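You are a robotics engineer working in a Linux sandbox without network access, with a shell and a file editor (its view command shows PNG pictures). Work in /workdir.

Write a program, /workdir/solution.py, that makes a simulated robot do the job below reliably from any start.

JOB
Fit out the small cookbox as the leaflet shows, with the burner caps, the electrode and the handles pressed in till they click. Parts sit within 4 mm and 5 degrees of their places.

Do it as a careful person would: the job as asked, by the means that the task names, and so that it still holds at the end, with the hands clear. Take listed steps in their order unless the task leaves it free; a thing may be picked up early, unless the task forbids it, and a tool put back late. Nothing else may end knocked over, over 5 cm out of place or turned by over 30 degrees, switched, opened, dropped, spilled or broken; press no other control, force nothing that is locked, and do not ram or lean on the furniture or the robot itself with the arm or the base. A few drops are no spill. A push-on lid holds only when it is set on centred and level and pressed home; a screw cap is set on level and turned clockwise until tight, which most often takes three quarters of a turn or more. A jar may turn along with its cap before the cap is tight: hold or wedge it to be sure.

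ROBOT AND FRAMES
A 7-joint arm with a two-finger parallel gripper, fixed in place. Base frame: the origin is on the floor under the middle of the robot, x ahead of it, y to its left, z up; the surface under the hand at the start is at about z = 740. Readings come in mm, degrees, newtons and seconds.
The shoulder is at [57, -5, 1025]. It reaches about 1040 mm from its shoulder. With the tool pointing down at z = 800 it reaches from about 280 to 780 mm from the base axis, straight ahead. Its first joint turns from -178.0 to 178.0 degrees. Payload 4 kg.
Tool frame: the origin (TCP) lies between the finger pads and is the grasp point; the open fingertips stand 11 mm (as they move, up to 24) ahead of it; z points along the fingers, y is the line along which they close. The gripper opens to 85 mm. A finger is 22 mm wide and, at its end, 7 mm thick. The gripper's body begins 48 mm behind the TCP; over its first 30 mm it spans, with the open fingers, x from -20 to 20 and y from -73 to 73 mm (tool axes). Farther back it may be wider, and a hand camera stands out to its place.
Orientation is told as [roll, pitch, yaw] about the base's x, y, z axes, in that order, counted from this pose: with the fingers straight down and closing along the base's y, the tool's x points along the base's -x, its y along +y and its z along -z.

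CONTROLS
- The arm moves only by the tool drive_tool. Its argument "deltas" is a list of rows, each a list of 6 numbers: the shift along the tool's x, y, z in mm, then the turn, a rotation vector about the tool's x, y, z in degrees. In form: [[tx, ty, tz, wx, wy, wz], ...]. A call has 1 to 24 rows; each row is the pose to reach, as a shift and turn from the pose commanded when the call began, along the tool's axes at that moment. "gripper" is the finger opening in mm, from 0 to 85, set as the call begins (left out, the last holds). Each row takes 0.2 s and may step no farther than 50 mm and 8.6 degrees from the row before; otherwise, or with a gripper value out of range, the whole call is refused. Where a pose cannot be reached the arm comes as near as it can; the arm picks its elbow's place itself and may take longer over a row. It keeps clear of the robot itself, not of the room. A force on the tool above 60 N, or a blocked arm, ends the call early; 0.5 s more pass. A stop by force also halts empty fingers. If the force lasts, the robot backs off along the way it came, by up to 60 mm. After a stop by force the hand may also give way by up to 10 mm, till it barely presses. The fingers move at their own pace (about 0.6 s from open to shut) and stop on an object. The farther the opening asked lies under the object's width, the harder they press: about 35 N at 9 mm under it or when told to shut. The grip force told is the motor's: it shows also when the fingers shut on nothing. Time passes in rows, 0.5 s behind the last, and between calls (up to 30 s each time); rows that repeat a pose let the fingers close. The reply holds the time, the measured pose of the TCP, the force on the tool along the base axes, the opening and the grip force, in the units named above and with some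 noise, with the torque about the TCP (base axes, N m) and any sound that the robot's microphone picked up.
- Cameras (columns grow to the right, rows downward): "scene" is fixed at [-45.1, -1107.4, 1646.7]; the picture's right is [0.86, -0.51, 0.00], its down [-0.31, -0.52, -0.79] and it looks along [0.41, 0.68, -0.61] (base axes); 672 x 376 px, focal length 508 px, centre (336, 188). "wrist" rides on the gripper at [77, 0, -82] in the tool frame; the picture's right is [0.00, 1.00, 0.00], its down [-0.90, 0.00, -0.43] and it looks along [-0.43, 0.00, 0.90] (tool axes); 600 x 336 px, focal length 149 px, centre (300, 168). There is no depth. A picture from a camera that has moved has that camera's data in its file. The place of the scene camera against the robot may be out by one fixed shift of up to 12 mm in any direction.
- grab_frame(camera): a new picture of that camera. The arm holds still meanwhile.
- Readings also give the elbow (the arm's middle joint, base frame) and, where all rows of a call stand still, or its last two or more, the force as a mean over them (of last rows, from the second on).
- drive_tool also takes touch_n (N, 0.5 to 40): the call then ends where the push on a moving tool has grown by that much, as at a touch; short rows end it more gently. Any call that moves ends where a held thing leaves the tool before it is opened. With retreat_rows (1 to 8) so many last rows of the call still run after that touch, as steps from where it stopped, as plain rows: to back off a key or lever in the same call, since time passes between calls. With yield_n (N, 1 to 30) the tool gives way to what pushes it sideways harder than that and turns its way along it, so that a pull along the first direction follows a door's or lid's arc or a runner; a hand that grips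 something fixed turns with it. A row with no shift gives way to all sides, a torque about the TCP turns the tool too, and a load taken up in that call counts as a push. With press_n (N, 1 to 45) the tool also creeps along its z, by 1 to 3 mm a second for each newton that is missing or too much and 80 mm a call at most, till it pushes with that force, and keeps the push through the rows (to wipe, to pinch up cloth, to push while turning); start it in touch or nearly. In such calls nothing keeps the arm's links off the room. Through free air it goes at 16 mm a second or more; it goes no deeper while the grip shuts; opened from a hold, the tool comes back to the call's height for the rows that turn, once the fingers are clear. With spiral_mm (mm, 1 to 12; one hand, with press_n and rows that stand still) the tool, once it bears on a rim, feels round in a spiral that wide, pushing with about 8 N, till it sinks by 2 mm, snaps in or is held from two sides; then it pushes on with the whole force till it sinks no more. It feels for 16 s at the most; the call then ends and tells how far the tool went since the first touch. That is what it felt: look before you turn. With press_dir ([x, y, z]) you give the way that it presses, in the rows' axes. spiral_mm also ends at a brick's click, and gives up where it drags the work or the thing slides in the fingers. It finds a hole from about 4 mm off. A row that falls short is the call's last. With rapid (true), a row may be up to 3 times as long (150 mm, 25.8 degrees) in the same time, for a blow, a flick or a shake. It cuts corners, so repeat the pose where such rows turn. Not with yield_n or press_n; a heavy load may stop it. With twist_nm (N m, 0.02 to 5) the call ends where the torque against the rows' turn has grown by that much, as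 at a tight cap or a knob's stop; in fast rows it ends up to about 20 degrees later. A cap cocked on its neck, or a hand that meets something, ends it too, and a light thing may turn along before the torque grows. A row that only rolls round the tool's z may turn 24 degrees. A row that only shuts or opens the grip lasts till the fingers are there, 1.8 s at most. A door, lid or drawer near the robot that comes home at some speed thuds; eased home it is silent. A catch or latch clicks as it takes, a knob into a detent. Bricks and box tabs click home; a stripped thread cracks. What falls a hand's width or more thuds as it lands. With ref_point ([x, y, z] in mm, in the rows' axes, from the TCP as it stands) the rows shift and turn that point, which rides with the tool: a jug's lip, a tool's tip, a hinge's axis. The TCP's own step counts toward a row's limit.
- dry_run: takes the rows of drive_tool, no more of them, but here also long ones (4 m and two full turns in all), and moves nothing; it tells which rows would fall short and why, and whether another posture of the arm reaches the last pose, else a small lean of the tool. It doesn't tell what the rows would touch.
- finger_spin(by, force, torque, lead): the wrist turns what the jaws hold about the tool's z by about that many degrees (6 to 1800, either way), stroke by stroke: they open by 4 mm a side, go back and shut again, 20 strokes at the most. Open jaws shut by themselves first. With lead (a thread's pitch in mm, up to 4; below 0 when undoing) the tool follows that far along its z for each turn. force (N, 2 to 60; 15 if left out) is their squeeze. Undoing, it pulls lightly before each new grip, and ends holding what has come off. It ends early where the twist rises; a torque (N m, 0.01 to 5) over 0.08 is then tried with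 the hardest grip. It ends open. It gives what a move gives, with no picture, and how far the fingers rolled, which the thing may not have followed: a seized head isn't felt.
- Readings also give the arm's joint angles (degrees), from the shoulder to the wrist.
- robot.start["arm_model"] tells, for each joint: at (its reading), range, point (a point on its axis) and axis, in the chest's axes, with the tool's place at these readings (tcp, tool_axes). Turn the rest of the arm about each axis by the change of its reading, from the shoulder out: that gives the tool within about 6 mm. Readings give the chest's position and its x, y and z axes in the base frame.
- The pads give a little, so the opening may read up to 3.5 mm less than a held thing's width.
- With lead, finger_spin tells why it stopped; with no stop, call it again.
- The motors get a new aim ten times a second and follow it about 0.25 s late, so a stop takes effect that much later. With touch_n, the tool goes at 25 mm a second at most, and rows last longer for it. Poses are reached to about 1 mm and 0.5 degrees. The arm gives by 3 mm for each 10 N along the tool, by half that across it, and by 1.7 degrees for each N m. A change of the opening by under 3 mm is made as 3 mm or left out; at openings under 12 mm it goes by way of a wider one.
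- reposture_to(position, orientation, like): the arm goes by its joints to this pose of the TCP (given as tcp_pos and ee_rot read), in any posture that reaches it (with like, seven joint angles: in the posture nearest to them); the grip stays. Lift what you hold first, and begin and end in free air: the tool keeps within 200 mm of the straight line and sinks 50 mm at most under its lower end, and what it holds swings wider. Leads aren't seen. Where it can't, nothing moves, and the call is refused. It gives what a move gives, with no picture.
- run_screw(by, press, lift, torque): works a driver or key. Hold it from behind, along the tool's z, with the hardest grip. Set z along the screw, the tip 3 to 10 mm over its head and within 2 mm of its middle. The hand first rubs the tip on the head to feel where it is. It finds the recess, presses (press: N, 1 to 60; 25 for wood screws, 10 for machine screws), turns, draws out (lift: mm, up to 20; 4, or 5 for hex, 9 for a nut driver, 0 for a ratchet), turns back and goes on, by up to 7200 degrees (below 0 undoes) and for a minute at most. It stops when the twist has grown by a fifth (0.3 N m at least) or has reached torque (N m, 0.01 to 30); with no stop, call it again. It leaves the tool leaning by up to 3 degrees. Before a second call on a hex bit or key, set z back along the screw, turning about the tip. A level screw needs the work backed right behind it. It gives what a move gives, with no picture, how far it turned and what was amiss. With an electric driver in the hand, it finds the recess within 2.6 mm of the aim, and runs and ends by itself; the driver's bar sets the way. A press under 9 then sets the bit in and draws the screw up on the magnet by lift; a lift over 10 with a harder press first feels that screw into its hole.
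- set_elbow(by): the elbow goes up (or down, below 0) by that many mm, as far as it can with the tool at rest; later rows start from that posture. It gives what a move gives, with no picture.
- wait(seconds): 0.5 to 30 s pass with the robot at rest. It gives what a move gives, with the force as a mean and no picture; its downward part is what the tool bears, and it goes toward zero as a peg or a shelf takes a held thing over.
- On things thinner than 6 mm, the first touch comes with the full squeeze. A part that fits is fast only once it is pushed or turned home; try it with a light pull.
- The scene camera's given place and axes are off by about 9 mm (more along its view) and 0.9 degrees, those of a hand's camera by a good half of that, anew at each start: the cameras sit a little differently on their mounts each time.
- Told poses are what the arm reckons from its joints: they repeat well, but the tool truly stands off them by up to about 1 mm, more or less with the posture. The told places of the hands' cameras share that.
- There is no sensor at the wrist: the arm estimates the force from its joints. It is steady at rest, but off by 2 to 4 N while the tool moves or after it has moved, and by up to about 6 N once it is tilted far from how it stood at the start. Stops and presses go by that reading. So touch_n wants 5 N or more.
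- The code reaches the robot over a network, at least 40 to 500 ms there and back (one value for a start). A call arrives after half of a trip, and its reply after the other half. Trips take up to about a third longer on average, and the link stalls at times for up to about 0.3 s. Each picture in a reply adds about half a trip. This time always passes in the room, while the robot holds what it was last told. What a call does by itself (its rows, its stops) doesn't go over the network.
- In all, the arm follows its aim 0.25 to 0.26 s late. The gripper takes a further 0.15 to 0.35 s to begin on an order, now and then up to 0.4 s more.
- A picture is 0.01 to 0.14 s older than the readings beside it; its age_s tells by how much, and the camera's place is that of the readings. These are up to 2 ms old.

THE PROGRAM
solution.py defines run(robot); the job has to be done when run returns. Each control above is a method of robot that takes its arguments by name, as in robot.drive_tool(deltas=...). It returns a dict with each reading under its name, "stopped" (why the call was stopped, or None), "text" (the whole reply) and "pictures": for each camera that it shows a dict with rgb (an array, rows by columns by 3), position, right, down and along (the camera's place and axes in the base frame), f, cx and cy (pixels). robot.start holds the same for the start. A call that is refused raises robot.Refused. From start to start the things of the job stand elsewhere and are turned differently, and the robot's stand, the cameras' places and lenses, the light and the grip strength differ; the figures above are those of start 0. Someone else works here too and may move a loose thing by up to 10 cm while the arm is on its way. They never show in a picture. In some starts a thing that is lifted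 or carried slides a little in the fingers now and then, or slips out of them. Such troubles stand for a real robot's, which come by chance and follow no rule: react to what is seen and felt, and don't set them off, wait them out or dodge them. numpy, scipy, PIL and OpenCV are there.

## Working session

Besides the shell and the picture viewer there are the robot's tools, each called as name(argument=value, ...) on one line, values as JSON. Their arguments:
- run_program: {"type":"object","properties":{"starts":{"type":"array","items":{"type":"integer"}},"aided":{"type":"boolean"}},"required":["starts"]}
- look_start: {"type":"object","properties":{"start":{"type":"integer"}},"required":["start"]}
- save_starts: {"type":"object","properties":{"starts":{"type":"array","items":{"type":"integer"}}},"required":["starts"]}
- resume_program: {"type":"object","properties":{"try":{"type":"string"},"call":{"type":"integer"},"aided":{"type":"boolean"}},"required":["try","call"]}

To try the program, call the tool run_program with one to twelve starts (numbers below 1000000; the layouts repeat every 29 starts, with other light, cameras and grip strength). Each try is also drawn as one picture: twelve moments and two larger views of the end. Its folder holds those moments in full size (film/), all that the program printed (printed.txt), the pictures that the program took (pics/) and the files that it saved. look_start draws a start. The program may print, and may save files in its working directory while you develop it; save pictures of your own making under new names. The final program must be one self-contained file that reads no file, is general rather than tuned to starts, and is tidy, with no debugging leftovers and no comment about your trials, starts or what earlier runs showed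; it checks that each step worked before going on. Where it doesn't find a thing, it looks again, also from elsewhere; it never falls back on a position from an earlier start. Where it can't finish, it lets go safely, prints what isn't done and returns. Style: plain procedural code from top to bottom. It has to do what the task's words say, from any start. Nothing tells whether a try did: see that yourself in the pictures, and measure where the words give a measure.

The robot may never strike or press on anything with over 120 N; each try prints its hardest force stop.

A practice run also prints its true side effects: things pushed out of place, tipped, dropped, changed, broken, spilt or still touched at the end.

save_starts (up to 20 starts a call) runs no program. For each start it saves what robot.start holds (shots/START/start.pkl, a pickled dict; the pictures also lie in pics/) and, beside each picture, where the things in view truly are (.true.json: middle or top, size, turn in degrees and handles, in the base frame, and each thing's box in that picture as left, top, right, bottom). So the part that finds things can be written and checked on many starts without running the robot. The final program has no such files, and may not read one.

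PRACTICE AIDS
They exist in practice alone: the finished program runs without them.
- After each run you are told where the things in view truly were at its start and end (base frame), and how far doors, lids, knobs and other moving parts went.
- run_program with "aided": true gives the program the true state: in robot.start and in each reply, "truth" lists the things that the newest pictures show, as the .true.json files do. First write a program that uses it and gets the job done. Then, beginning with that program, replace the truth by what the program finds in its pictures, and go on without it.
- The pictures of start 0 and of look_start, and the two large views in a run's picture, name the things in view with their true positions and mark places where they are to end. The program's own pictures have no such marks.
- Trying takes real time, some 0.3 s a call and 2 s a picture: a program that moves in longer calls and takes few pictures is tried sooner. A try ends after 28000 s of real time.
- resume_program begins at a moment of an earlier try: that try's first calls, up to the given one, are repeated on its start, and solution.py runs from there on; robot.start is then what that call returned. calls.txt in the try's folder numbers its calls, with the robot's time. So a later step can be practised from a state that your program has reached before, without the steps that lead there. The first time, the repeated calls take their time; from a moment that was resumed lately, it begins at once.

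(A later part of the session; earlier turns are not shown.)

```bash
cd /workdir && cat src/g_look.py src/h_act.py
```

```text
# ---------------------------------------------------------------- looking around

def viewpoint(target, distance, spin=0, out=0, side=0):
    """The tool pose that has the camera at a distance from a target, leaning outward and sideways."""
    facing = turn(z=bearing(target)[0]) @ turn(side, -out) @ turn(z=180 + spin) @ DOWN
    return shift(*target) @ facing @ shift(*-S.camera[:3, 3]) @ shift(0.1 * distance, 0, -distance)


def photos(poses, gap):
    """Pictures from those of the poses that the hand gets to."""
    map_heights()
    return [photo() for pose in poses if travel(within_reach(pose), gap)]


def learn_table_colour(views, points):
    colours = [sample(view.rgb, project(view, points))[in_sight(view, points, [shell()])] for view in views]
    S.table_colour = np.percentile(np.concatenate(colours), 65, axis=0)


def line_up(box, views, leeway):
    """Puts the cookbox where the views show it: by its outline within some leeway, then by all of its edges."""
    scan(box, views, around(box.pose, x=(leeway, 4), y=(leeway, 4), yaw=(10, 2)))
    for ranges in dict(x=(60, 1), yaw=(2.8, 0.7)), dict(y=(60, 1), yaw=(2.8, 0.7)), dict(x=(7, 1), y=(7, 1), yaw=(0.6, 0.3)):
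        scan(box, views, around(box.pose, box.pose, **ranges), outline=False)


def spot_box(views):
    """Sets the cookbox roughly where the views show it, with its front toward the robot."""
    colours, seen = overhead(views, 85, 1300)
    room = seen & (bearing(apply(S.frame, PLAN))[1] > 330)
    for spot, yaw in product(best_matches(tints(colours)["grey"].mean(0), seen, room, SHELL, shift(), 2), (0, 90, 180, 270)):
        box = make_thing("box", spot @ turn(z=yaw))
        if box.pose[:2, 0] @ (box.pose[:2, 3] - S.shoulder[:2]) > 0:
            line_up(box, views, 32)
            box.score = fit(box, views, (10, 10, 0.01, 0.001, 0.001, 3))
            S.box = box if box.score > S.box.score else S.box
    return S.box.score > 0


def find_box(attempt):
    """Finds the cookbox from high up, then measures it and the camera's mount from all sides."""
    S.box = make_thing("box", shift(z=-1000))
    start = bearing(S.tool[:3, 3])[0]
    sides = np.copysign([0, 1, 1], [0, start, -start])      # the hand stays between its start and straight ahead
    targets = [apply(shift(*S.shoulder[:2], S.frame[2, 3]) @ turn(z=side * (10 + 14 * attempt) or start), [600, 0, 0])
               for side in sides]
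    high = photos([viewpoint(target, 420, 0, 16, 20 * attempt * side) for target, side in zip(targets, sides)], 85)
    if not high:
        return False
    learn_table_colour(high, apply(shift(*targets[0]) @ turn(z=start), PLAN[150:270:8, 130:550:8].reshape(-1, 3)))
    calibrate_on_fingers(high)
    if not spot_box(high):
        return False
    sides = (270, 0, 0, 0), (220, 70, 0, 15), (210, 150, 0, 0), (220, 0, 25, 0), (210, -150, 0, 0), (220, -70, 0, -15)
    views = photos([viewpoint(apply(S.box.pose, [0, 0, 50]), *side) @ shift(12) for side in sides], 85)
    if len(views) < 3:
        return False
    beside = [(x, y, 0) for x, y in product(range(-200, 100, 10), range(-450, 450, 10)) if abs(y) > 200]
    learn_table_colour(high + views, apply(S.box.pose, beside))
    calibrate_on_fingers(high + views)
    for view in views:
        mask_hand(view)
    line_up(S.box, views, 24)
    S.box.score = fit(S.box, views, (20, 20, 3, 0.001, 0.001, 5), (3, 2, 2, 1.5, 1.5), trust=0.3)
    return views if S.box.score > 0.2 else None


def survey(jitter=0):
    """Pictures of the whole table around the cookbox, from spots that differ by some jitter each time."""
    poses = []
    for x, y in ((-190, 0), (-180, -230), (-170, -440), (90, -440), (60, -250),
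                 (60, 250), (110, 440), (-170, 480), (-200, 340), (-180, 180)):
        target = apply(S.frame, [x, y, 0] + jitter * S.random.uniform(-1, 1, 3) * [1, 1, 0])
        reach = bearing(target)[1]
        poses.append(viewpoint(target, 245, out=np.clip((reach - 660) / 8, 0, 28) + np.clip((reach - 310) / 4, -20, 0)))
    return photos(poses, 0)


def look_into_box():
    """Pictures of the cookbox, each time from the same four places, even after it has been moved."""
    for _ in range(2):
        views = photos([S.box.pose @ shift(0, y, 60) @ turn(y=-out) @ turn(z=180) @ DOWN @ shift(-50, 0, -135)
                        for out, y in ((22, -85), (-8, -85), (-8, 85), (22, 85))], 0)
        if check_box(views) or not check_box(views, 110):
            break
    S.box_seen = S.box.pose
    for view in views:
        view.box = S.box.pose
    return views


def look_at(thing, count=3):
    """Close pictures of a thing, each from another side."""
    map_heights()
    target, near = thing.pose[:3, 3], 135 + 0.35 * thing.shape.radius
    poses = np.array([viewpoint(target, distance, spin, out) @ shift(ahead * distance, side * distance)
                      for distance, spin, out, (ahead, side) in product(
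                          (near, 1.25 * near, 1.7 * near), range(-135, 136, 45), (-25, 0, 20, 40),
                          ((0, -0.45), (0, 0.45), (0.2, 0), (-0.15, 0)))])
    poses = poses[arm_cost(poses) < 2]
    poses = poses[clearance(poses, hand_shape(0).skin[::2]) >= 25]
    worth = np.array([view_worth(thing, SimpleNamespace(**{**vars(S.blank), "told": pose @ S.camera})) for pose in poses])
    views = []
    while len(views) < count and worth.any():
        effort = arm_cost(poses) + norm(rotvec(poses @ inv(S.aim)), axis=1) / 90
        best = (worth * np.exp(-0.12 * effort + 0.02 * S.random.normal(size=len(worth)))).argmax()
        if travel(poses[best], 0):
            views.append(photo())
        ways = unit((poses @ S.camera)[:, :3, 3] - target)
        worth *= np.minimum(norm(ways - ways[best], axis=1) / 0.65, 1)
        worth[worth < 0.03] = 0
    return views


def check_box(views, leeway=0):
    """Refits the cookbox, and what is seated in it, to close views. False if they don't show it within some leeway."""
    unmoved, moved = (make_thing("box", shift(z=S.frame[2, 3] - pose[2, 3]) @ pose) for pose in (S.box_seen, S.box.pose))
    if leeway:
        line_up(moved, views, leeway)
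    others = [make_thing(thing.kind, moved.pose @ thing.seat) for thing in seated()] + ([S.held] if S.held else [])
    scan(moved, views, around(moved.pose, moved.pose, x=(2, 1), y=(2, 1)), others, outline=False)
    for box in unmoved, moved:
        box.score = fit(box, views, (1.5, 1.5, 0.15, 0.001, 0.001, 0.5), (3, 2, 1.5), others)
    if max(unmoved.score, moved.score) < (0.42 if S.held else 0.68) * S.good_fit:
        return False
    S.box = best_of([unmoved, moved])
    for thing in seated():
        thing.pose = S.box.pose @ thing.seat
    return True


def note_if_seated(part):
    """Counts a part that needs no click as fitted, if it has been seen in an open seat."""
    for seat, yaw in product(open_seats(part.kind), range(0, 360, LEAFLET[part.kind][1])):
        place = seat @ turn(z=yaw)
        miss = between(shift(), inv(S.box.pose @ place) @ part.pose) * [1, 1, 1.2, 0.15 if part.kind == "burner" else 0.7, 1, 1]
        if part.kind not in CLICKING and part.score > 0.7 and norm(miss[:3]) < 2.8 and norm(miss[3:]) < 3:
            part.seat, part.pose = place, S.box.pose @ place


def missing(kind):
    return sum(thing.kind == kind and thing.score > 0.7 for thing in S.things) < KINDS[kind].count


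def inspect(part):
    """Looks closely at where a part should be, and gives the loose parts of its kind that are seen there."""
    views, place, earlier = look_at(part), part.pose[:3, 3], part.score
    if len(views) < 2:
        return [part]
    if not in_box(part.pose):
        update_things(views)
    seen = [study(thing, views) for thing in loose(part.kind) if norm(thing.pose[:2, 3] - place[:2]) < 35]
    for thing in seen:      # the electrode is faint, but two sightings that agree bear each other out
        if thing.kind == "electrode" and earlier > 0.6 and norm(thing.pose[:3, 3] - place) < 6:
            thing.score *= 1.6
    if all(thing.score < 0.9 for thing in seen) and (seen or missing(part.kind)):
        S.things = without(S.things, seen)
        if not in_box(part.pose):
            cues = [np.clip(tints(view.rgb)[KINDS[part.kind].colour], 0, 1) for view in views]
            seen.append(study(hunt(part.kind, views, cues, place), views))
            seen[-1].score *= 0.85
        seen = [thing for thing in [best_of(seen or [part])] if thing.score > 0.55]
        S.things += seen
        S.mistaken += [part] if 0 < earlier < 1 and not seen else []
    for thing in seen:
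        note_if_seated(thing)
    return [thing for thing in seen if norm(thing.pose[:2, 3] - place[:2]) < 35]


def search_box(kind):
    """Looks for a part that has come into the cookbox, or against it, since its last pictures."""
    views, cues = [], []
    for view, before in product(look_into_box(), S.box_views):
        if norm(between(inv(view.box) @ view.tool, inv(before.box) @ before.tool)) < 25:
            views.append(view)
            cues.append(changes(view, before))
    if len(views) > 1:
        part = hunt(kind, views, cues, S.box.pose[:3, 3])
        if part.score > 0.6 and study(part, views).score > 0.6:
            S.things.append(part)


def search(kind, place):
    """Looks for a part that is gone: around the place where it was last, in the cookbox and all over the table."""
    near = norm(place[:2] - S.box.pose[:2, 3]) < 190 + SHAPES[kind].radius
    if near:
        search_box(kind)
    if missing(kind) and not in_box(shift(*place)):
        S.things.append(make_thing(kind, shift(*place[:2], S.frame[2, 3] + 15)))
        inspect(S.things[-1])
    if missing(kind):
        update_things(survey(50))
    if missing(kind) and not near:
        search_box(kind)


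# ---------------------------------------------------------------- handling parts

def home_in(goal):
    """Corrects the small error that a move leaves."""
    for _ in range(3):
        move(goal)
        miss = between(goal, S.aim)
        if norm(miss[:3]) < 0.35 and norm(miss[3:]) < 0.2:
            break


def feel(poses, beyond=0):
    """Runs gently through the poses, and on down by some mm, till the hand touches something. True if it did."""
    goal = poses[-1]
    poses = poses + (line(goal, shift(z=-beyond) @ goal, 1.5) if beyond else [])
    if drive(poses, touch_n=6) or dropped():
        return False
    if S.tool[2, 3] - goal[2, 3] < 3:
        return True
    return not drive([pose for pose in poses if pose[2, 3] < S.tool[2, 3]], touch_n=7)


def let_go(width):
    """Opens the fingers, notes where the part was left, and draws the hand up into free air."""
    part, S.held = S.held, None
    gap = opening(S.tool, width)[1]
    set_gap(gap)
    part.pose = S.tool @ S.in_hand
    S.things.append(part)
    map_heights()
    poses = way_out(S.aim, moving_skin(gap))
    drive(poses[3::4] + poses[-1:])


def reach_for(plan, plays):
    """Brings the open hand over a part and checks that it still lies there. Gives the way down, or None."""
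    part = plan.part
    map_heights(part)
    gap = opening(plan.tool, plan.width, plays)[1]
    map_heights()
    poses = way_out(plan.tool, moving_skin(gap))[::-1]
    if not travel(within_reach(poses[0]), gap):
        return None
    home_in(within_reach(poses[0]))
    seen, others = make_thing(part.kind, part.pose), neighbours(part)
    views = [photo()]
    seen.score = fit(seen, views, (0.6, 0.6, 0.01, 0.01, 0.01, 0.6), (2, 1.5), others) / KINDS[part.kind].sure
    least = min(part.score, 1.6) * (0.22 if part.kind == "electrode" else 0.45)
    if seen.score < least and view_worth(part, views[0]) > 0.2:
        return None
    return [shift(*seen.pose[:3, 3] - part.pose[:3, 3]) @ pose for pose in poses]


def draw_inland():
    """Brings the held part away from the table's edge as low as there is room, before it is lifted higher."""
    skin, place = moving_skin(S.gap), S.in_hand[:3, 3]
    start = inland(S.aim, place)
    for rise in range(0, 70, 8) if start < 75 else ():
        up = shift(z=rise) @ S.aim
        ends = np.array([shift(*way) @ up for way in ring(0, 0, 105 - start, 0)])
        ends = [end for end in ends[arm_cost(ends) < 3]
                if inland(end, place) > 70 + start / 3 and clearance(line(up, end, 8), skin).min() >= 10]
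        if ends:
            drive([up, max(ends, key=lambda end: inland(end, place))])
            return


def pick(plan):
    """Takes a part up as planned. True if it is in the hand."""
    poses = reach_for(plan, (6, 3))
    if poses is None:
        return False
    gap, goal = S.gap, poses[-1]
    if feel(poses):
        move(shift(z=1.5) @ S.aim)
    short = S.tool[2, 3] - goal[2, 3]
    if short < (8 if plan.part.kind == "electrode" and plan.part.pose[2, 2] > 0.9 else 4):
        set_gap(max(0, plan.width - 14))
        if abs(S.gap - plan.width) < 3.5:
            S.held, S.held_gap, S.in_hand = plan.part, S.gap, shift(*-short * goal[2, :3] * [1, 0, 1]) @ inv(plan.grip)
            S.things = without(S.things, [plan.part])
            look_in_hand(False)
            map_heights()
            if drive([within_reach(shift(z=rise) @ S.aim) for rise in (3, 10, 22)]):
                draw_inland()
            return not dropped()
        set_gap(gap)
    drive([pose for pose in poses[::-1] if pose[2, 3] > S.tool[2, 3]][::2])
    return False


def slide(plan):
    """Slides a part over the table as planned."""
    poses = reach_for(plan, (4,) if plan.part.kind == "grate" else (0,))
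    if poses is None:
        return False
    gap, goal = S.gap, poses[-1]
    touched = feel(poses, 0 if plan.part.kind == "grate" else 8)
    arrived = abs(S.tool[2, 3] - goal[2, 3]) < 6
    if arrived:
        if touched:
            move(shift(z=-1) @ S.aim)
        if plan.part.kind == "grate":
            set_gap(0)
        arrived = move(shift(*plan.goal[:3, 3] - plan.part.pose[:3, 3]) @ S.aim, 5, touch_n=18)
        plan.part.pose = shift(*S.tool[:2, 3] - goal[:2, 3]) @ plan.part.pose
        set_gap(gap)
    map_heights()
    drive([within_reach(pose) for pose in way_out(S.aim, moving_skin(gap))[3::2]])
    return arrived


def look_in_hand(carried=True):
    """Measures how the part sits in the fingers, where it may have slid or swung if carried. Gives the picture."""
    views, part = [photo()], S.held
    part.pose = S.tool @ S.in_hand
    moved, axes = make_thing(part.kind, part.pose), turn(*-lean_and_yaw(S.tool @ DOWN)[0]) @ S.tool
    spread = (0.4, 0.1, 1.5, 0.1, 1, 0.1) if carried else (1, 0.1, 0.3, 0.1, 0.4, 0.1)
    part.score = fit(part, views, spread, axes=axes)
    if carried:
        scan(moved, views, around(moved.pose, axes, z=(10, 1), pitch=(18, 1.5)))
        moved.score = fit(moved, views, (1, 0.1, 1.5, 0.1, 2, 0.1), axes=axes)
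        if moved.score > 1.15 * part.score:
            part.pose, part.score = moved.pose, moved.score
    S.in_hand = inv(S.tool) @ part.pose
    return views


def carry(goal):
    """Carries the held part to just over a goal, and gives the tool's way down to it, or None."""
    poses = way_out(goal @ inv(S.in_hand), moving_skin(S.gap), slant=False)[::-1]
    if not travel(within_reach(poses[0])):
        return None
    home_in(within_reach(poses[0]))
    return poses


def lay(plan):
    """Puts the held part down on the table. True if it got there."""
    poses = carry(plan.goal)
    if poses:
        look_in_hand()
        poses = carry(plan.goal)
    if not poses:
        return False
    feel(poses, 5)
    if S.tool[2, 3] - poses[-1][2, 3] > 9:
        move(within_reach(shift(z=20) @ S.aim), 10)
        return False
    let_go(plan.width)
    return True


def press(**options):
    """Presses straight down, then eases off. True if something clicked."""
    drive([S.aim] * 10, press_n=30, press_dir=(-S.aim[2, :3]).tolist(), **options)
    for _ in range(5):
        S.aim, S.doubt, push = S.tool, 4 * POSE_NOISE, S.reply["ft_force"][2]
        if push < 7:
            break
        move(shift(z=0.38 * push) @ S.aim)
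    return "snap" in S.heard


def press_handle(part):
    """Presses a handle home with the shut fingers. True if it clicked."""
    tools = np.array([part.pose @ shift(z=17) @ turn(z=yaw) @ turn(y=pitch) @ DOWN @ shift(z=-fingertip(0))
                      for yaw, pitch in product(range(0, 360, 90), (0, 10, -10))])
    tool = tools[(arm_cost(tools) + 60 * (1 + tools[:, 2, 2])).argmin()]
    if not travel(shift(z=14) @ tool, 0):
        return False
    feel(line(S.aim, tool, 2.5), 6)
    clicked = press()
    move(shift(z=25) @ S.aim)
    return clicked


def seat(plan):
    """Puts the held part in its seat, trying a little to each side where it meets an edge. True if it sits there."""
    part, place, offset, height = plan.part, inv(S.box.pose) @ plan.goal, (0, 0), 0
    sidesteps = [(0, 1), (0, -1), (0, 2), (0, -2)] if part.kind == "tent" else [(-1, 0), (1, 0), (0, 1), (0, -1)]
    for attempt, guess in enumerate(1.3 * np.array([(0, 0), *sidesteps])):
        if not carry(S.box.pose @ place) or not check_box(look_in_hand()):
            return False
        tipped = (inv(S.box.pose) @ part.pose)[0, 2] * part.shape.radius     # a long part tips away from a wall that it met
        offset = (offset[0] + 2 * np.sign(tipped), 0) if abs(tipped) > max(3, 86 - height) else guess
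        goal = S.box.pose @ shift(*offset, CLICKING.get(part.kind, 0)) @ place
        poses = carry(goal)
        if poses is None:
            return False
        S.heard = ""
        feel(poses, 0 if part.kind == "handle" else 5)
        if dropped():
            return False
        height, short = (S.tool @ S.in_hand)[2, 3] - [S.box.pose[2, 3], goal[2, 3]]
        done = short < (3 if attempt < 2 else 4.4)
        if part.kind in ("cap", "electrode"):
            done = press() if done else attempt > 0 and short < 12 and (press(spiral_mm=3) or press())
        if done:
            let_go(plan.width)
            return confirm(part, place)
        move(shift(z=15) @ S.aim, 8)
    return False


def confirm(part, place):
    """Makes sure of a part that was left in a seat, by its click or else by pictures. True if it sits there."""
    if part.kind in ("cap", "electrode") or (part.kind == "handle" and (press_handle(part) or press_handle(part))):
        part.seat, part.pose, part.score = place, S.box.pose @ place, 1
    views = look_into_box()
    if part.seat is None:
        S.things = without(S.things, [part])
        seen = [refit(make_thing(part.kind, S.box.pose @ place), views, 1, 1), polished(part.kind, part.pose, views)]
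        seen = seen[int(realign(seen[1], views, 3).score > 1.12 * seen[0].score)]
        part.pose, part.score = seen.pose, seen.score
        note_if_seated(part)
        S.things.append(part)
    if part.seat is not None:
        S.box_views = views
    elif part.score < 1:
        S.things = without(S.things, [part])
        search(part.kind, part.pose[:3, 3])
    return part.seat is not None


def put_aside():
    """Lays down what the hand holds, as it is held, on a free spot of the table."""
    part = S.held
    part.pose = S.tool @ S.in_hand
    map_heights()
    level = turn(*rotvec(part.pose))
    rest = shift(z=-apply(level, part.shape.corners)[:, 2].min()) @ level
    for spot in free_spots(part):
        poses = np.array([pose for pose, _ in resting_poses(part, spot, [rest])]).reshape(-1, 4, 4)
        costs = hand_costs(shift(z=4) @ poses @ inv(S.in_hand), [S.held_gap] * len(poses), 0, True)
        if dropped() or (np.isfinite(costs).any() and lay(SimpleNamespace(goal=poses[costs.argmin()], width=S.held_gap))):
            return
    feel([within_reach(pose) for pose in line(S.aim, shift(z=S.frame[2, 3] - S.aim[2, 3]) @ S.aim, 4)])
    let_go(S.held_gap)


def carry_out(plan):
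    """Makes a move, and ends with an empty hand. A part that slips out on the way is looked for at once."""
    S.failed.append(plan.tool)
    if plan.purpose == "slide":
        slide(plan)
    elif pick(plan) and not (seat if plan.purpose == "seat" else lay)(plan) and S.held and not dropped():
        S.failed.append(plan.goal @ plan.grip)
        put_aside()
        if not S.held:
            look_into_box()
    if S.held:
        place = (S.tool @ S.in_hand)[:3, 3]
        let_go(S.held_gap)
        S.things, S.mistaken = without(S.things, [plan.part]), []
        search(plan.part.kind, place)


def fit_all(kind):
    """Seats all parts of a kind, looking at each closely before every move. True if that worked."""
    checked, searches = [], 0
    for _ in range(24 + 6 * KINDS[kind].count):
        plan = next_move(kind)
        if plan is None:
            searches += 1
            checked = [thing for part in loose(kind) for thing in inspect(part)]
            if not loose(kind) and open_seats(kind):
                search(kind, S.box.pose[:3, 3])
        elif without([plan.part], checked):
            checked += inspect(plan.part)
        else:
            checked = []
            carry_out(plan)
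        if not open_seats(kind) or searches > 5:
            break
    return not open_seats(kind)


def run(robot):
    S.robot, S.heard, S.held, S.random = robot, "", None, np.random.default_rng(0)
    S.shoulder = np.array([60, 0, 1025.0])
    read(robot.start)
    S.camera, S.mount = inv(S.tool) @ make_view(robot.start["pictures"]["wrist"]).told, np.eye(4)
    S.frame, S.tall = shift(480, 0, 740), np.zeros(PLAN.shape[:2])
    S.things, S.failed, S.mistaken = [], [], []
    views = find_box(0) or find_box(1) or find_box(2)
    if not views:
        print("Nothing is done: the cookbox was not found.")
        return
    S.frame, S.box_seen, S.good_fit = S.box.pose, S.box.pose, S.box.score
    S.box_views = look_into_box()
    views += survey()
    S.blank = views[-1]
    map_table(views)
    update_things(views)
    for kind in LEAFLET:
        if not fit_all(kind):
            break
    map_heights()
    travel(viewpoint(apply(S.frame, [-120, 0, 0]), 340), 40)
    left = [f"{len(open_seats(kind))} x {kind}" for kind in LEAFLET if open_seats(kind)]
    print("Not fitted: " + ", ".join(left) if left else "The cookbox is fitted out.")
```

```bash
cd /workdir && cp -r src old/src_ctx9a && awk 'length>120 {print FILENAME": "FNR": "length}' src/*.py | wc -l && awk 'length>120 {print FILENAME": "FNR": "$0}' src/*.py; cat dev.py | head -120; cat ed.py
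```

```text
32
src/b_shapes.py: 104:               np.r_[oblong(-8, 8, half + 6, half + 8, tip - 11), block(-8, 8, half + 6, half + 12.5, tip - 19, tip - 44)]]
src/b_shapes.py: 123:         [np.r_[rod(0, 0, 11.4, -81, -57), rod(0, 0, 9, -83, -52.2)], np.r_[rod(0, 0, 8.3, -52.5, 46), rod(0, 0, 3.7, 56, 56)],
src/b_shapes.py: 128:         [np.r_[post(0, 0, 6.9, -10.5, 9.6), ring(0, 0, 5.1, 12.9)], post(0, 0, 3.6, -19.7, -10), post(0, 0, 1, 12, 20)]),
src/b_shapes.py: 135:     "handle": make_shape([rounded(block(-44.7, 44.7, -9.8, 9.8, -5.6, 16.6), 4.8), block(-25, 25, -1.6, 1.6, -16.7, -5)]),
src/b_shapes.py: 171: CLICKING = {"cap": 3, "electrode": 3, "handle": 4}      # parts that click, and how far over their seats the press begins
src/c_vision.py: 112:     return SimpleNamespace(points=points, rates=np.einsum("nij,nj->ni", rates, across), length=np.minimum(length, 4) / 2,
src/e_parts.py: 97:         tint = tint - np.max([cv2.morphologyEx(tint, cv2.MORPH_OPEN, np.ones(bar)) for bar in ((1, 25), (25, 1))], 0).clip(0)
src/e_parts.py: 215:     """These things on the table, the best first, without those that take up the room of a better one or of the cookbox."""
src/e_parts.py: 220:         for other in kept + [other for other in S.things if rules_out(other, thing.kind) and "rack" not in other.kind + thing.kind
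src/e_parts.py: 230:     """By how much a burner or the tube is rolled further than its pose has it, going by its slots and the burner's tab."""
src/e_parts.py: 231:     rolls, along, others = np.arange(-180, 180, 5 if part.kind == "burner" else 90), np.arange(-42, 42, 0.75), neighbours(part)
src/e_parts.py: 280:     for ranges in dict(x=(3, 1), y=(min(0.62 * width, 28), 1)), dict(x=(length / (3 if width > 40 else 8), 1), y=(3, 1)):
src/e_parts.py: 360:         poses = np.array([shift(*spot) @ turn(z=S.random.uniform(0, 360)) @ turn(*rotvec(S.random.choice(KINDS[kind].rests)))
src/e_parts.py: 366:         poses += [level @ turn(z=yaw) @ turn(x=roll) for yaw in range(0, LEAFLET[kind][1], 180) for roll in range(0, 360, 45)]
src/e_parts.py: 367:         tries = [polished(kind, pose, views, (3, 2, 1.5, 1), 200) for pose in poses if filling(pose) > filling(rough.pose) - 0.25]
src/e_parts.py: 384:     seen, slant = realign(make_thing(part.kind, part.pose), views, 3 if in_box(part.pose) else 0.05), 200 / part.shape.radius
src/f_plan.py: 82:     """Goes to a pose in free air, setting the fingers once they have room. True if it got there with all that it held."""
src/f_plan.py: 126:     + [(turn(x=90 * k) @ shift(z=3) @ turn(x=roll), 13 + 2 * (k % 2), 8 - abs(roll) / 4.5 - k % 2, (-32, 0, 32), 32, abs(roll) / 7)
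src/f_plan.py: 128:     "electrode": [(turn(z=yaw) @ shift(x), 14, 6.5, (0,), 58, abs(x) / 2) for yaw in range(0, 180, 15) for x in (-6, 0, 6)]
src/f_plan.py: 137:     + [(shift(z=12) @ turn(x=roll), 20 + abs(roll) / 8, 5.3, range(-30, 31, 15), 32, abs(roll) / 6) for roll in (10, -10, 20, -20)]
src/f_plan.py: 144:     "tent": [(shift(x, s * 13, 8.8) @ turn(x=s * lean) @ shift(y=s * 6.5) @ turn(z=90), 60, 4.5, (0,), 0, (lean + abs(x)) / 18)
src/f_plan.py: 228:     poses = np.array([S.box.pose @ seat @ turn(z=yaw) for seat in open_seats(kind) for yaw in range(0, 360, LEAFLET[kind][1])])
src/f_plan.py: 275:     rests = [upright, *PERCHES.get(part.kind, ()), *sorted(others, key=lambda rest: rest[2, :3] @ part.pose[2, :3])[-1:]]
src/f_plan.py: 283:                 plans.append(make_plan(totals.min() + onward + 2, part, totals.argmin(), tools[totals.argmin()], pose, "lay"))
src/f_plan.py: 301:         firm = np.where(table.widths > 0, y * across < -9, x * along > 0.7 * abs(x))      # push on a slope, pull by the ridge
src/g_look.py: 23:     for ranges in dict(x=(60, 1), yaw=(2.8, 0.7)), dict(y=(60, 1), yaw=(2.8, 0.7)), dict(x=(7, 1), y=(7, 1), yaw=(0.6, 0.3)):
src/g_look.py: 31:     for spot, yaw in product(best_matches(tints(colours)["grey"].mean(0), seen, room, SHELL, shift(), 2), (0, 90, 180, 270)):
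src/g_look.py: 102:     worth = np.array([view_worth(thing, SimpleNamespace(**{**vars(S.blank), "told": pose @ S.camera})) for pose in poses])
src/g_look.py: 117:     unmoved, moved = (make_thing("box", shift(z=S.frame[2, 3] - pose[2, 3]) @ pose) for pose in (S.box_seen, S.box.pose))
src/g_look.py: 136:         miss = between(shift(), inv(S.box.pose @ place) @ part.pose) * [1, 1, 1.2, 0.15 if part.kind == "burner" else 0.7, 1, 1]
src/h_act.py: 185:         tipped = (inv(S.box.pose) @ part.pose)[0, 2] * part.shape.radius     # a long part tips away from a wall that it met
src/h_act.py: 236:         if dropped() or (np.isfinite(costs).any() and lay(SimpleNamespace(goal=poses[costs.argmin()], width=S.held_gap))):


# ---- dev wrapper
import pickle, time, traceback, copy
np.set_printoptions(suppress=True, precision=1, linewidth=200)
KN={'short burner':'burner','burner cap':'cap','crossover tube':'tube','spark electrode':'electrode','short heat tent':'tent','small grate':'grate','carry handle':'handle','small cookbox':'box'}
D=SimpleNamespace(depth=0,n=0,calls=0,truth=[],states=0)
def note(*a):
    with open('log.txt','a') as f: print('%4.0f c%d p%d'%(S.reply['t'],D.calls,D.n),' '*D.depth,*a,file=f)
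def pz(p):
    q=inv(S.frame)@p
    return '%s yaw%.0f tilt%.0f'%(q[:3,3],np.degrees(np.arctan2(q[1,0],q[0,0])),np.degrees(np.arccos(np.clip(q[2,2],-1,1))))
def terr(kind,p):
    c=[t for t in D.truth if KN.get(t['name'])==kind]
    if not c: return ''
    t=min(c,key=lambda t:norm(t['centre']-p[:3,3])); e=S.frame[:3,:3].T@(t['centre']-p[:3,3])
    y=(t['yaw']-np.degrees(np.arctan2(p[1,0],p[0,0]))+45)%90-45
    return 'TRUE%s%s t%s'%(e[:2] if kind=='box' else e,'' if kind in('cap','electrode') else ' y%.1f'%y,t.get('tilt'))
def th(t): return '%s %s s%.2f %s'%(t.kind,pz(t.pose),t.score,terr(t.kind,t.pose))
STD=('t','tcp_pos','ee_rot','ft_force','ft_torque','finger_gap','finger_force','joint angles','elbow','chest position','chest axes',"joints allow a turn about the tool's z of",'mean force')
class Spy:
    def __init__(s,r): s.r=r; s.start=r.start; s.Refused=r.Refused
    def drive_tool(s,**k):
        D.calls+=1; r=s.r.drive_tool(**k); print(D.calls,r['t'],len(k['deltas']),r['tcp_pos'],r['ee_rot'],r['joint angles'],r['ft_force'],r['finger_gap'],{a:b for a,b in k.items() if a!='deltas'},file=open('moves.txt','a'))
        x=[l for l in r['text'].split('\n') if l.split(':')[0] not in STD and not l.startswith('mean')]
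        x=[l.split('; the commanded')[0] for l in x if 'changed by as much' not in l]
        if x: note('!',' / '.join(x)[:230],'F',r['ft_force'],'gap',r['finger_gap'],'' if 'touch_n' in k or 'press_n' in k else (r['tcp_pos'],r['ee_rot'],r['joint angles']))
        return r
    def reposture_to(s,**k):
        D.calls+=1; note('REPOSTURE',S.reply['joint angles']); r=s.r.reposture_to(**k); note(r['joint angles']); return r
    def grab_frame(s,**k):
        D.calls+=1; D.n+=1; r=s.r.grab_frame(**k); D.truth=r.get('truth') or []
        p=dict(r['pictures'][k['camera']]); p.pop('rgb'); p.update(tool=S.tool,gap=S.gap,truth=D.truth,call=D.calls,state=state())
        pickle.dump(p,open('p%03d.pkl'%D.n,'wb')); return r
def state(): return {k:getattr(S,k,None) for k in('mount','table_colour','camera','frame','in_hand','failed')}|dict(box=S.box.pose,things=[(t.kind,t.pose,t.seat,t.score) for t in S.things],held=S.held and S.held.kind)
def spy(name,after=None,before=None):
    if name not in globals(): return
    f=globals()[name]
    def g(*a,**k):
        t=time.process_time(); b=before(*a) if before else None; D.depth+=1
        try: r=f(*a,**k)
        finally: D.depth-=1
        t=time.process_time()-t; x=after(r,b,*a) if after else bool(r)
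        if x is not None: note(name,x,'[%.0fs]'%t if t>4 else '')
        return r
    globals()[name]=g
def lean_(t): return np.degrees(np.arccos(np.clip(-t[2,2],-1,1)))
spy('spot_box',lambda r,b,*a:th(S.box)); spy('find_box',lambda r,b,*a:(bool(r),th(S.box),between(np.eye(4),S.mount)))
spy('map_table',lambda r,b,*a:np.savez_compressed('table.npz',top=S.top,tall=S.tall))
spy('update_things',lambda r,b,*a:'; '.join(['+'+th(t) for t in S.things if not any(t is o and norm(p[:3,3]-t.pose[:3,3])<5 for o,p in b)]+['-'+o.kind for o,p in b if not any(t is o for t in S.things)]) or None,lambda *a:[(t,t.pose) for t in S.things])
spy('study',lambda r,b,p,v:th(p)+' views %d'%len(v))
spy('next_move',lambda p,b,k:'NONE '+k if p is None else None)
def pl(p): note('>>',p.purpose,p.part.kind,'cost %.1f'%p.cost,'lean %.0f,%.0f'%(lean_(p.tool),lean_(p.goal@p.grip)),'grip',p.grip[:3,3],'to',pz(p.goal))
spy('pick',lambda r,b,p:(r,S.gap),pl); spy('slide',None,pl); spy('seat'); spy('lay'); spy('put_aside'); spy('survey',lambda r,*a:len(r))
spy('travel',lambda r,b,g,*a:None if r else ('FAILED',pz(g),pz(S.tool)))
spy('reach_for',lambda r,b,p,*a:('NONE' if r is None else r[-1][:3,3]-p.tool[:3,3],'s%.2f'%D.fit,terr(p.part.kind,p.part.pose)))
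spy('fit',lambda r,*a:setattr(D,'fit',r))
spy('feel',lambda r,b,p,*a:(r,'left %.1f'%(S.tool[2,3]-p[-1][2,3]),(inv(S.box.pose)@S.tool@S.in_hand)[:3,3] if S.held else '') if r or S.held else None)
spy('press',lambda r,*a:(r,(inv(S.box.pose)@S.tool@(S.in_hand if S.held else shift(z=41.2)))[:3,3],S.reply['ft_force']))
spy('look_in_hand',lambda r,b,*a:'%s s%.2f %s'%(between(b,S.in_hand),S.held.score,terr(S.held.kind,S.tool@S.in_hand)),lambda *a:S.in_hand)
spy('check_box',lambda r,b,*v:'%s %s s%.2f %s'%(r,between(b,S.box.pose)[[0,1,5]],D.fit,terr('box',S.box.pose)),lambda *v:S.box.pose)
spy('confirm',lambda r,b,p,*a:'%s %s s%.2f %s'%(r,p.kind,p.score,terr(p.kind,p.pose)))
spy('note_if_seated',lambda r,b,p:'%s %s'%(p.seat is not None,pz(b)) if in_box(b) else None,lambda p:p.pose)
spy('hunt',lambda r,*a:th(r)); spy('search',lambda r,b,k,*a:'%s missing %s'%(k,missing(k))); spy('hole_end',lambda r,b,c,*a:'%.2f'%r if r>-.2 else None)
INJECT=@INJECT@
D.rng=None; D.todo=None; D.seating=False
real_travel,real_seat,real_fit_all=travel,seat,fit_all
def seat(plan):
    if D.rng is None:
        D.rng=np.random.default_rng(int(abs(S.mount[:3,3]).sum()*1000)); D.todo={k:int(D.rng.integers(KINDS[k].count)) for k in INJECT}
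    k=plan.part.kind; D.seating=k in D.todo and KINDS[k].count-len(open_seats(k))>=D.todo[k]
    return real_seat(plan)
def travel(goal,gap=None):
    if D.seating and S.held:
        D.seating=False; del D.todo[S.held.kind]; P=route(S.aim,goal,moving_skin(S.gap))
        K=[i for i,p in enumerate(P) if (abs((inv(S.frame)@p)[:2,3])<(130,160)).all()]; i=max(0,int(D.rng.choice(K))-2)
        drive(P[:i+1]); g=S.gap; note('INJECT',S.held.kind,pz(S.tool))
        if not dropped(): drive((P[i+1:]+[P[-1]]*3)[:3],gripper=g+10); set_gap(max(0,g-14))
        return False
    return real_travel(goal,gap)
def fit_all(kind):
    r=real_fit_all(kind)
    if not r: note('GAVE UP',kind)
    return r or bool(INJECT)
real_run=run
def run(robot):
    try: real_run(Spy(robot))
    except Exception: note(traceback.format_exc()); print(traceback.format_exc()[-500:])
    note('END cpu %.0f'%time.process_time())
import glob
def rep(a,b,n=1):
    hits=[f for f in sorted(glob.glob('/workdir/src/*.py')) if a in open(f).read()]
    assert len(hits)>=1,('missing',a[:80])
    tot=sum(open(f).read().count(a) for f in hits)
    assert n==0 or tot==n,('count',tot,a[:80])
    for f in hits:
        s=open(f).read(); open(f,'w').write(s.replace(a,b))
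def fn(text,after=None):
    import re
    text=text.strip('\n'); name=re.search(r'^def (\w+)',text,re.M).group(1)
    for f in sorted(glob.glob('/workdir/src/*.py')):
        s=open(f).read(); m=re.search(r'^(@\w+\n)?def %s\(.*?\n\n\n'%(after or name),s,re.M|re.S)
        if m:
            open(f,'w').write(s[:m.end() if after else m.start()]+text+'\n\n\n'+s[m.end():]); return
    raise SystemExit('no fn '+name)
def rm(name):
    import re
    for f in sorted(glob.glob('/workdir/src/*.py')):
        s=open(f).read(); m=re.search(r'^(@\w+\n)?def %s\(.*?\n\n\n'%name,s,re.M|re.S)
        if m: open(f,'w').write(s[:m.start()]+s[m.end():]); return
    raise SystemExit('no fn '+name)
```

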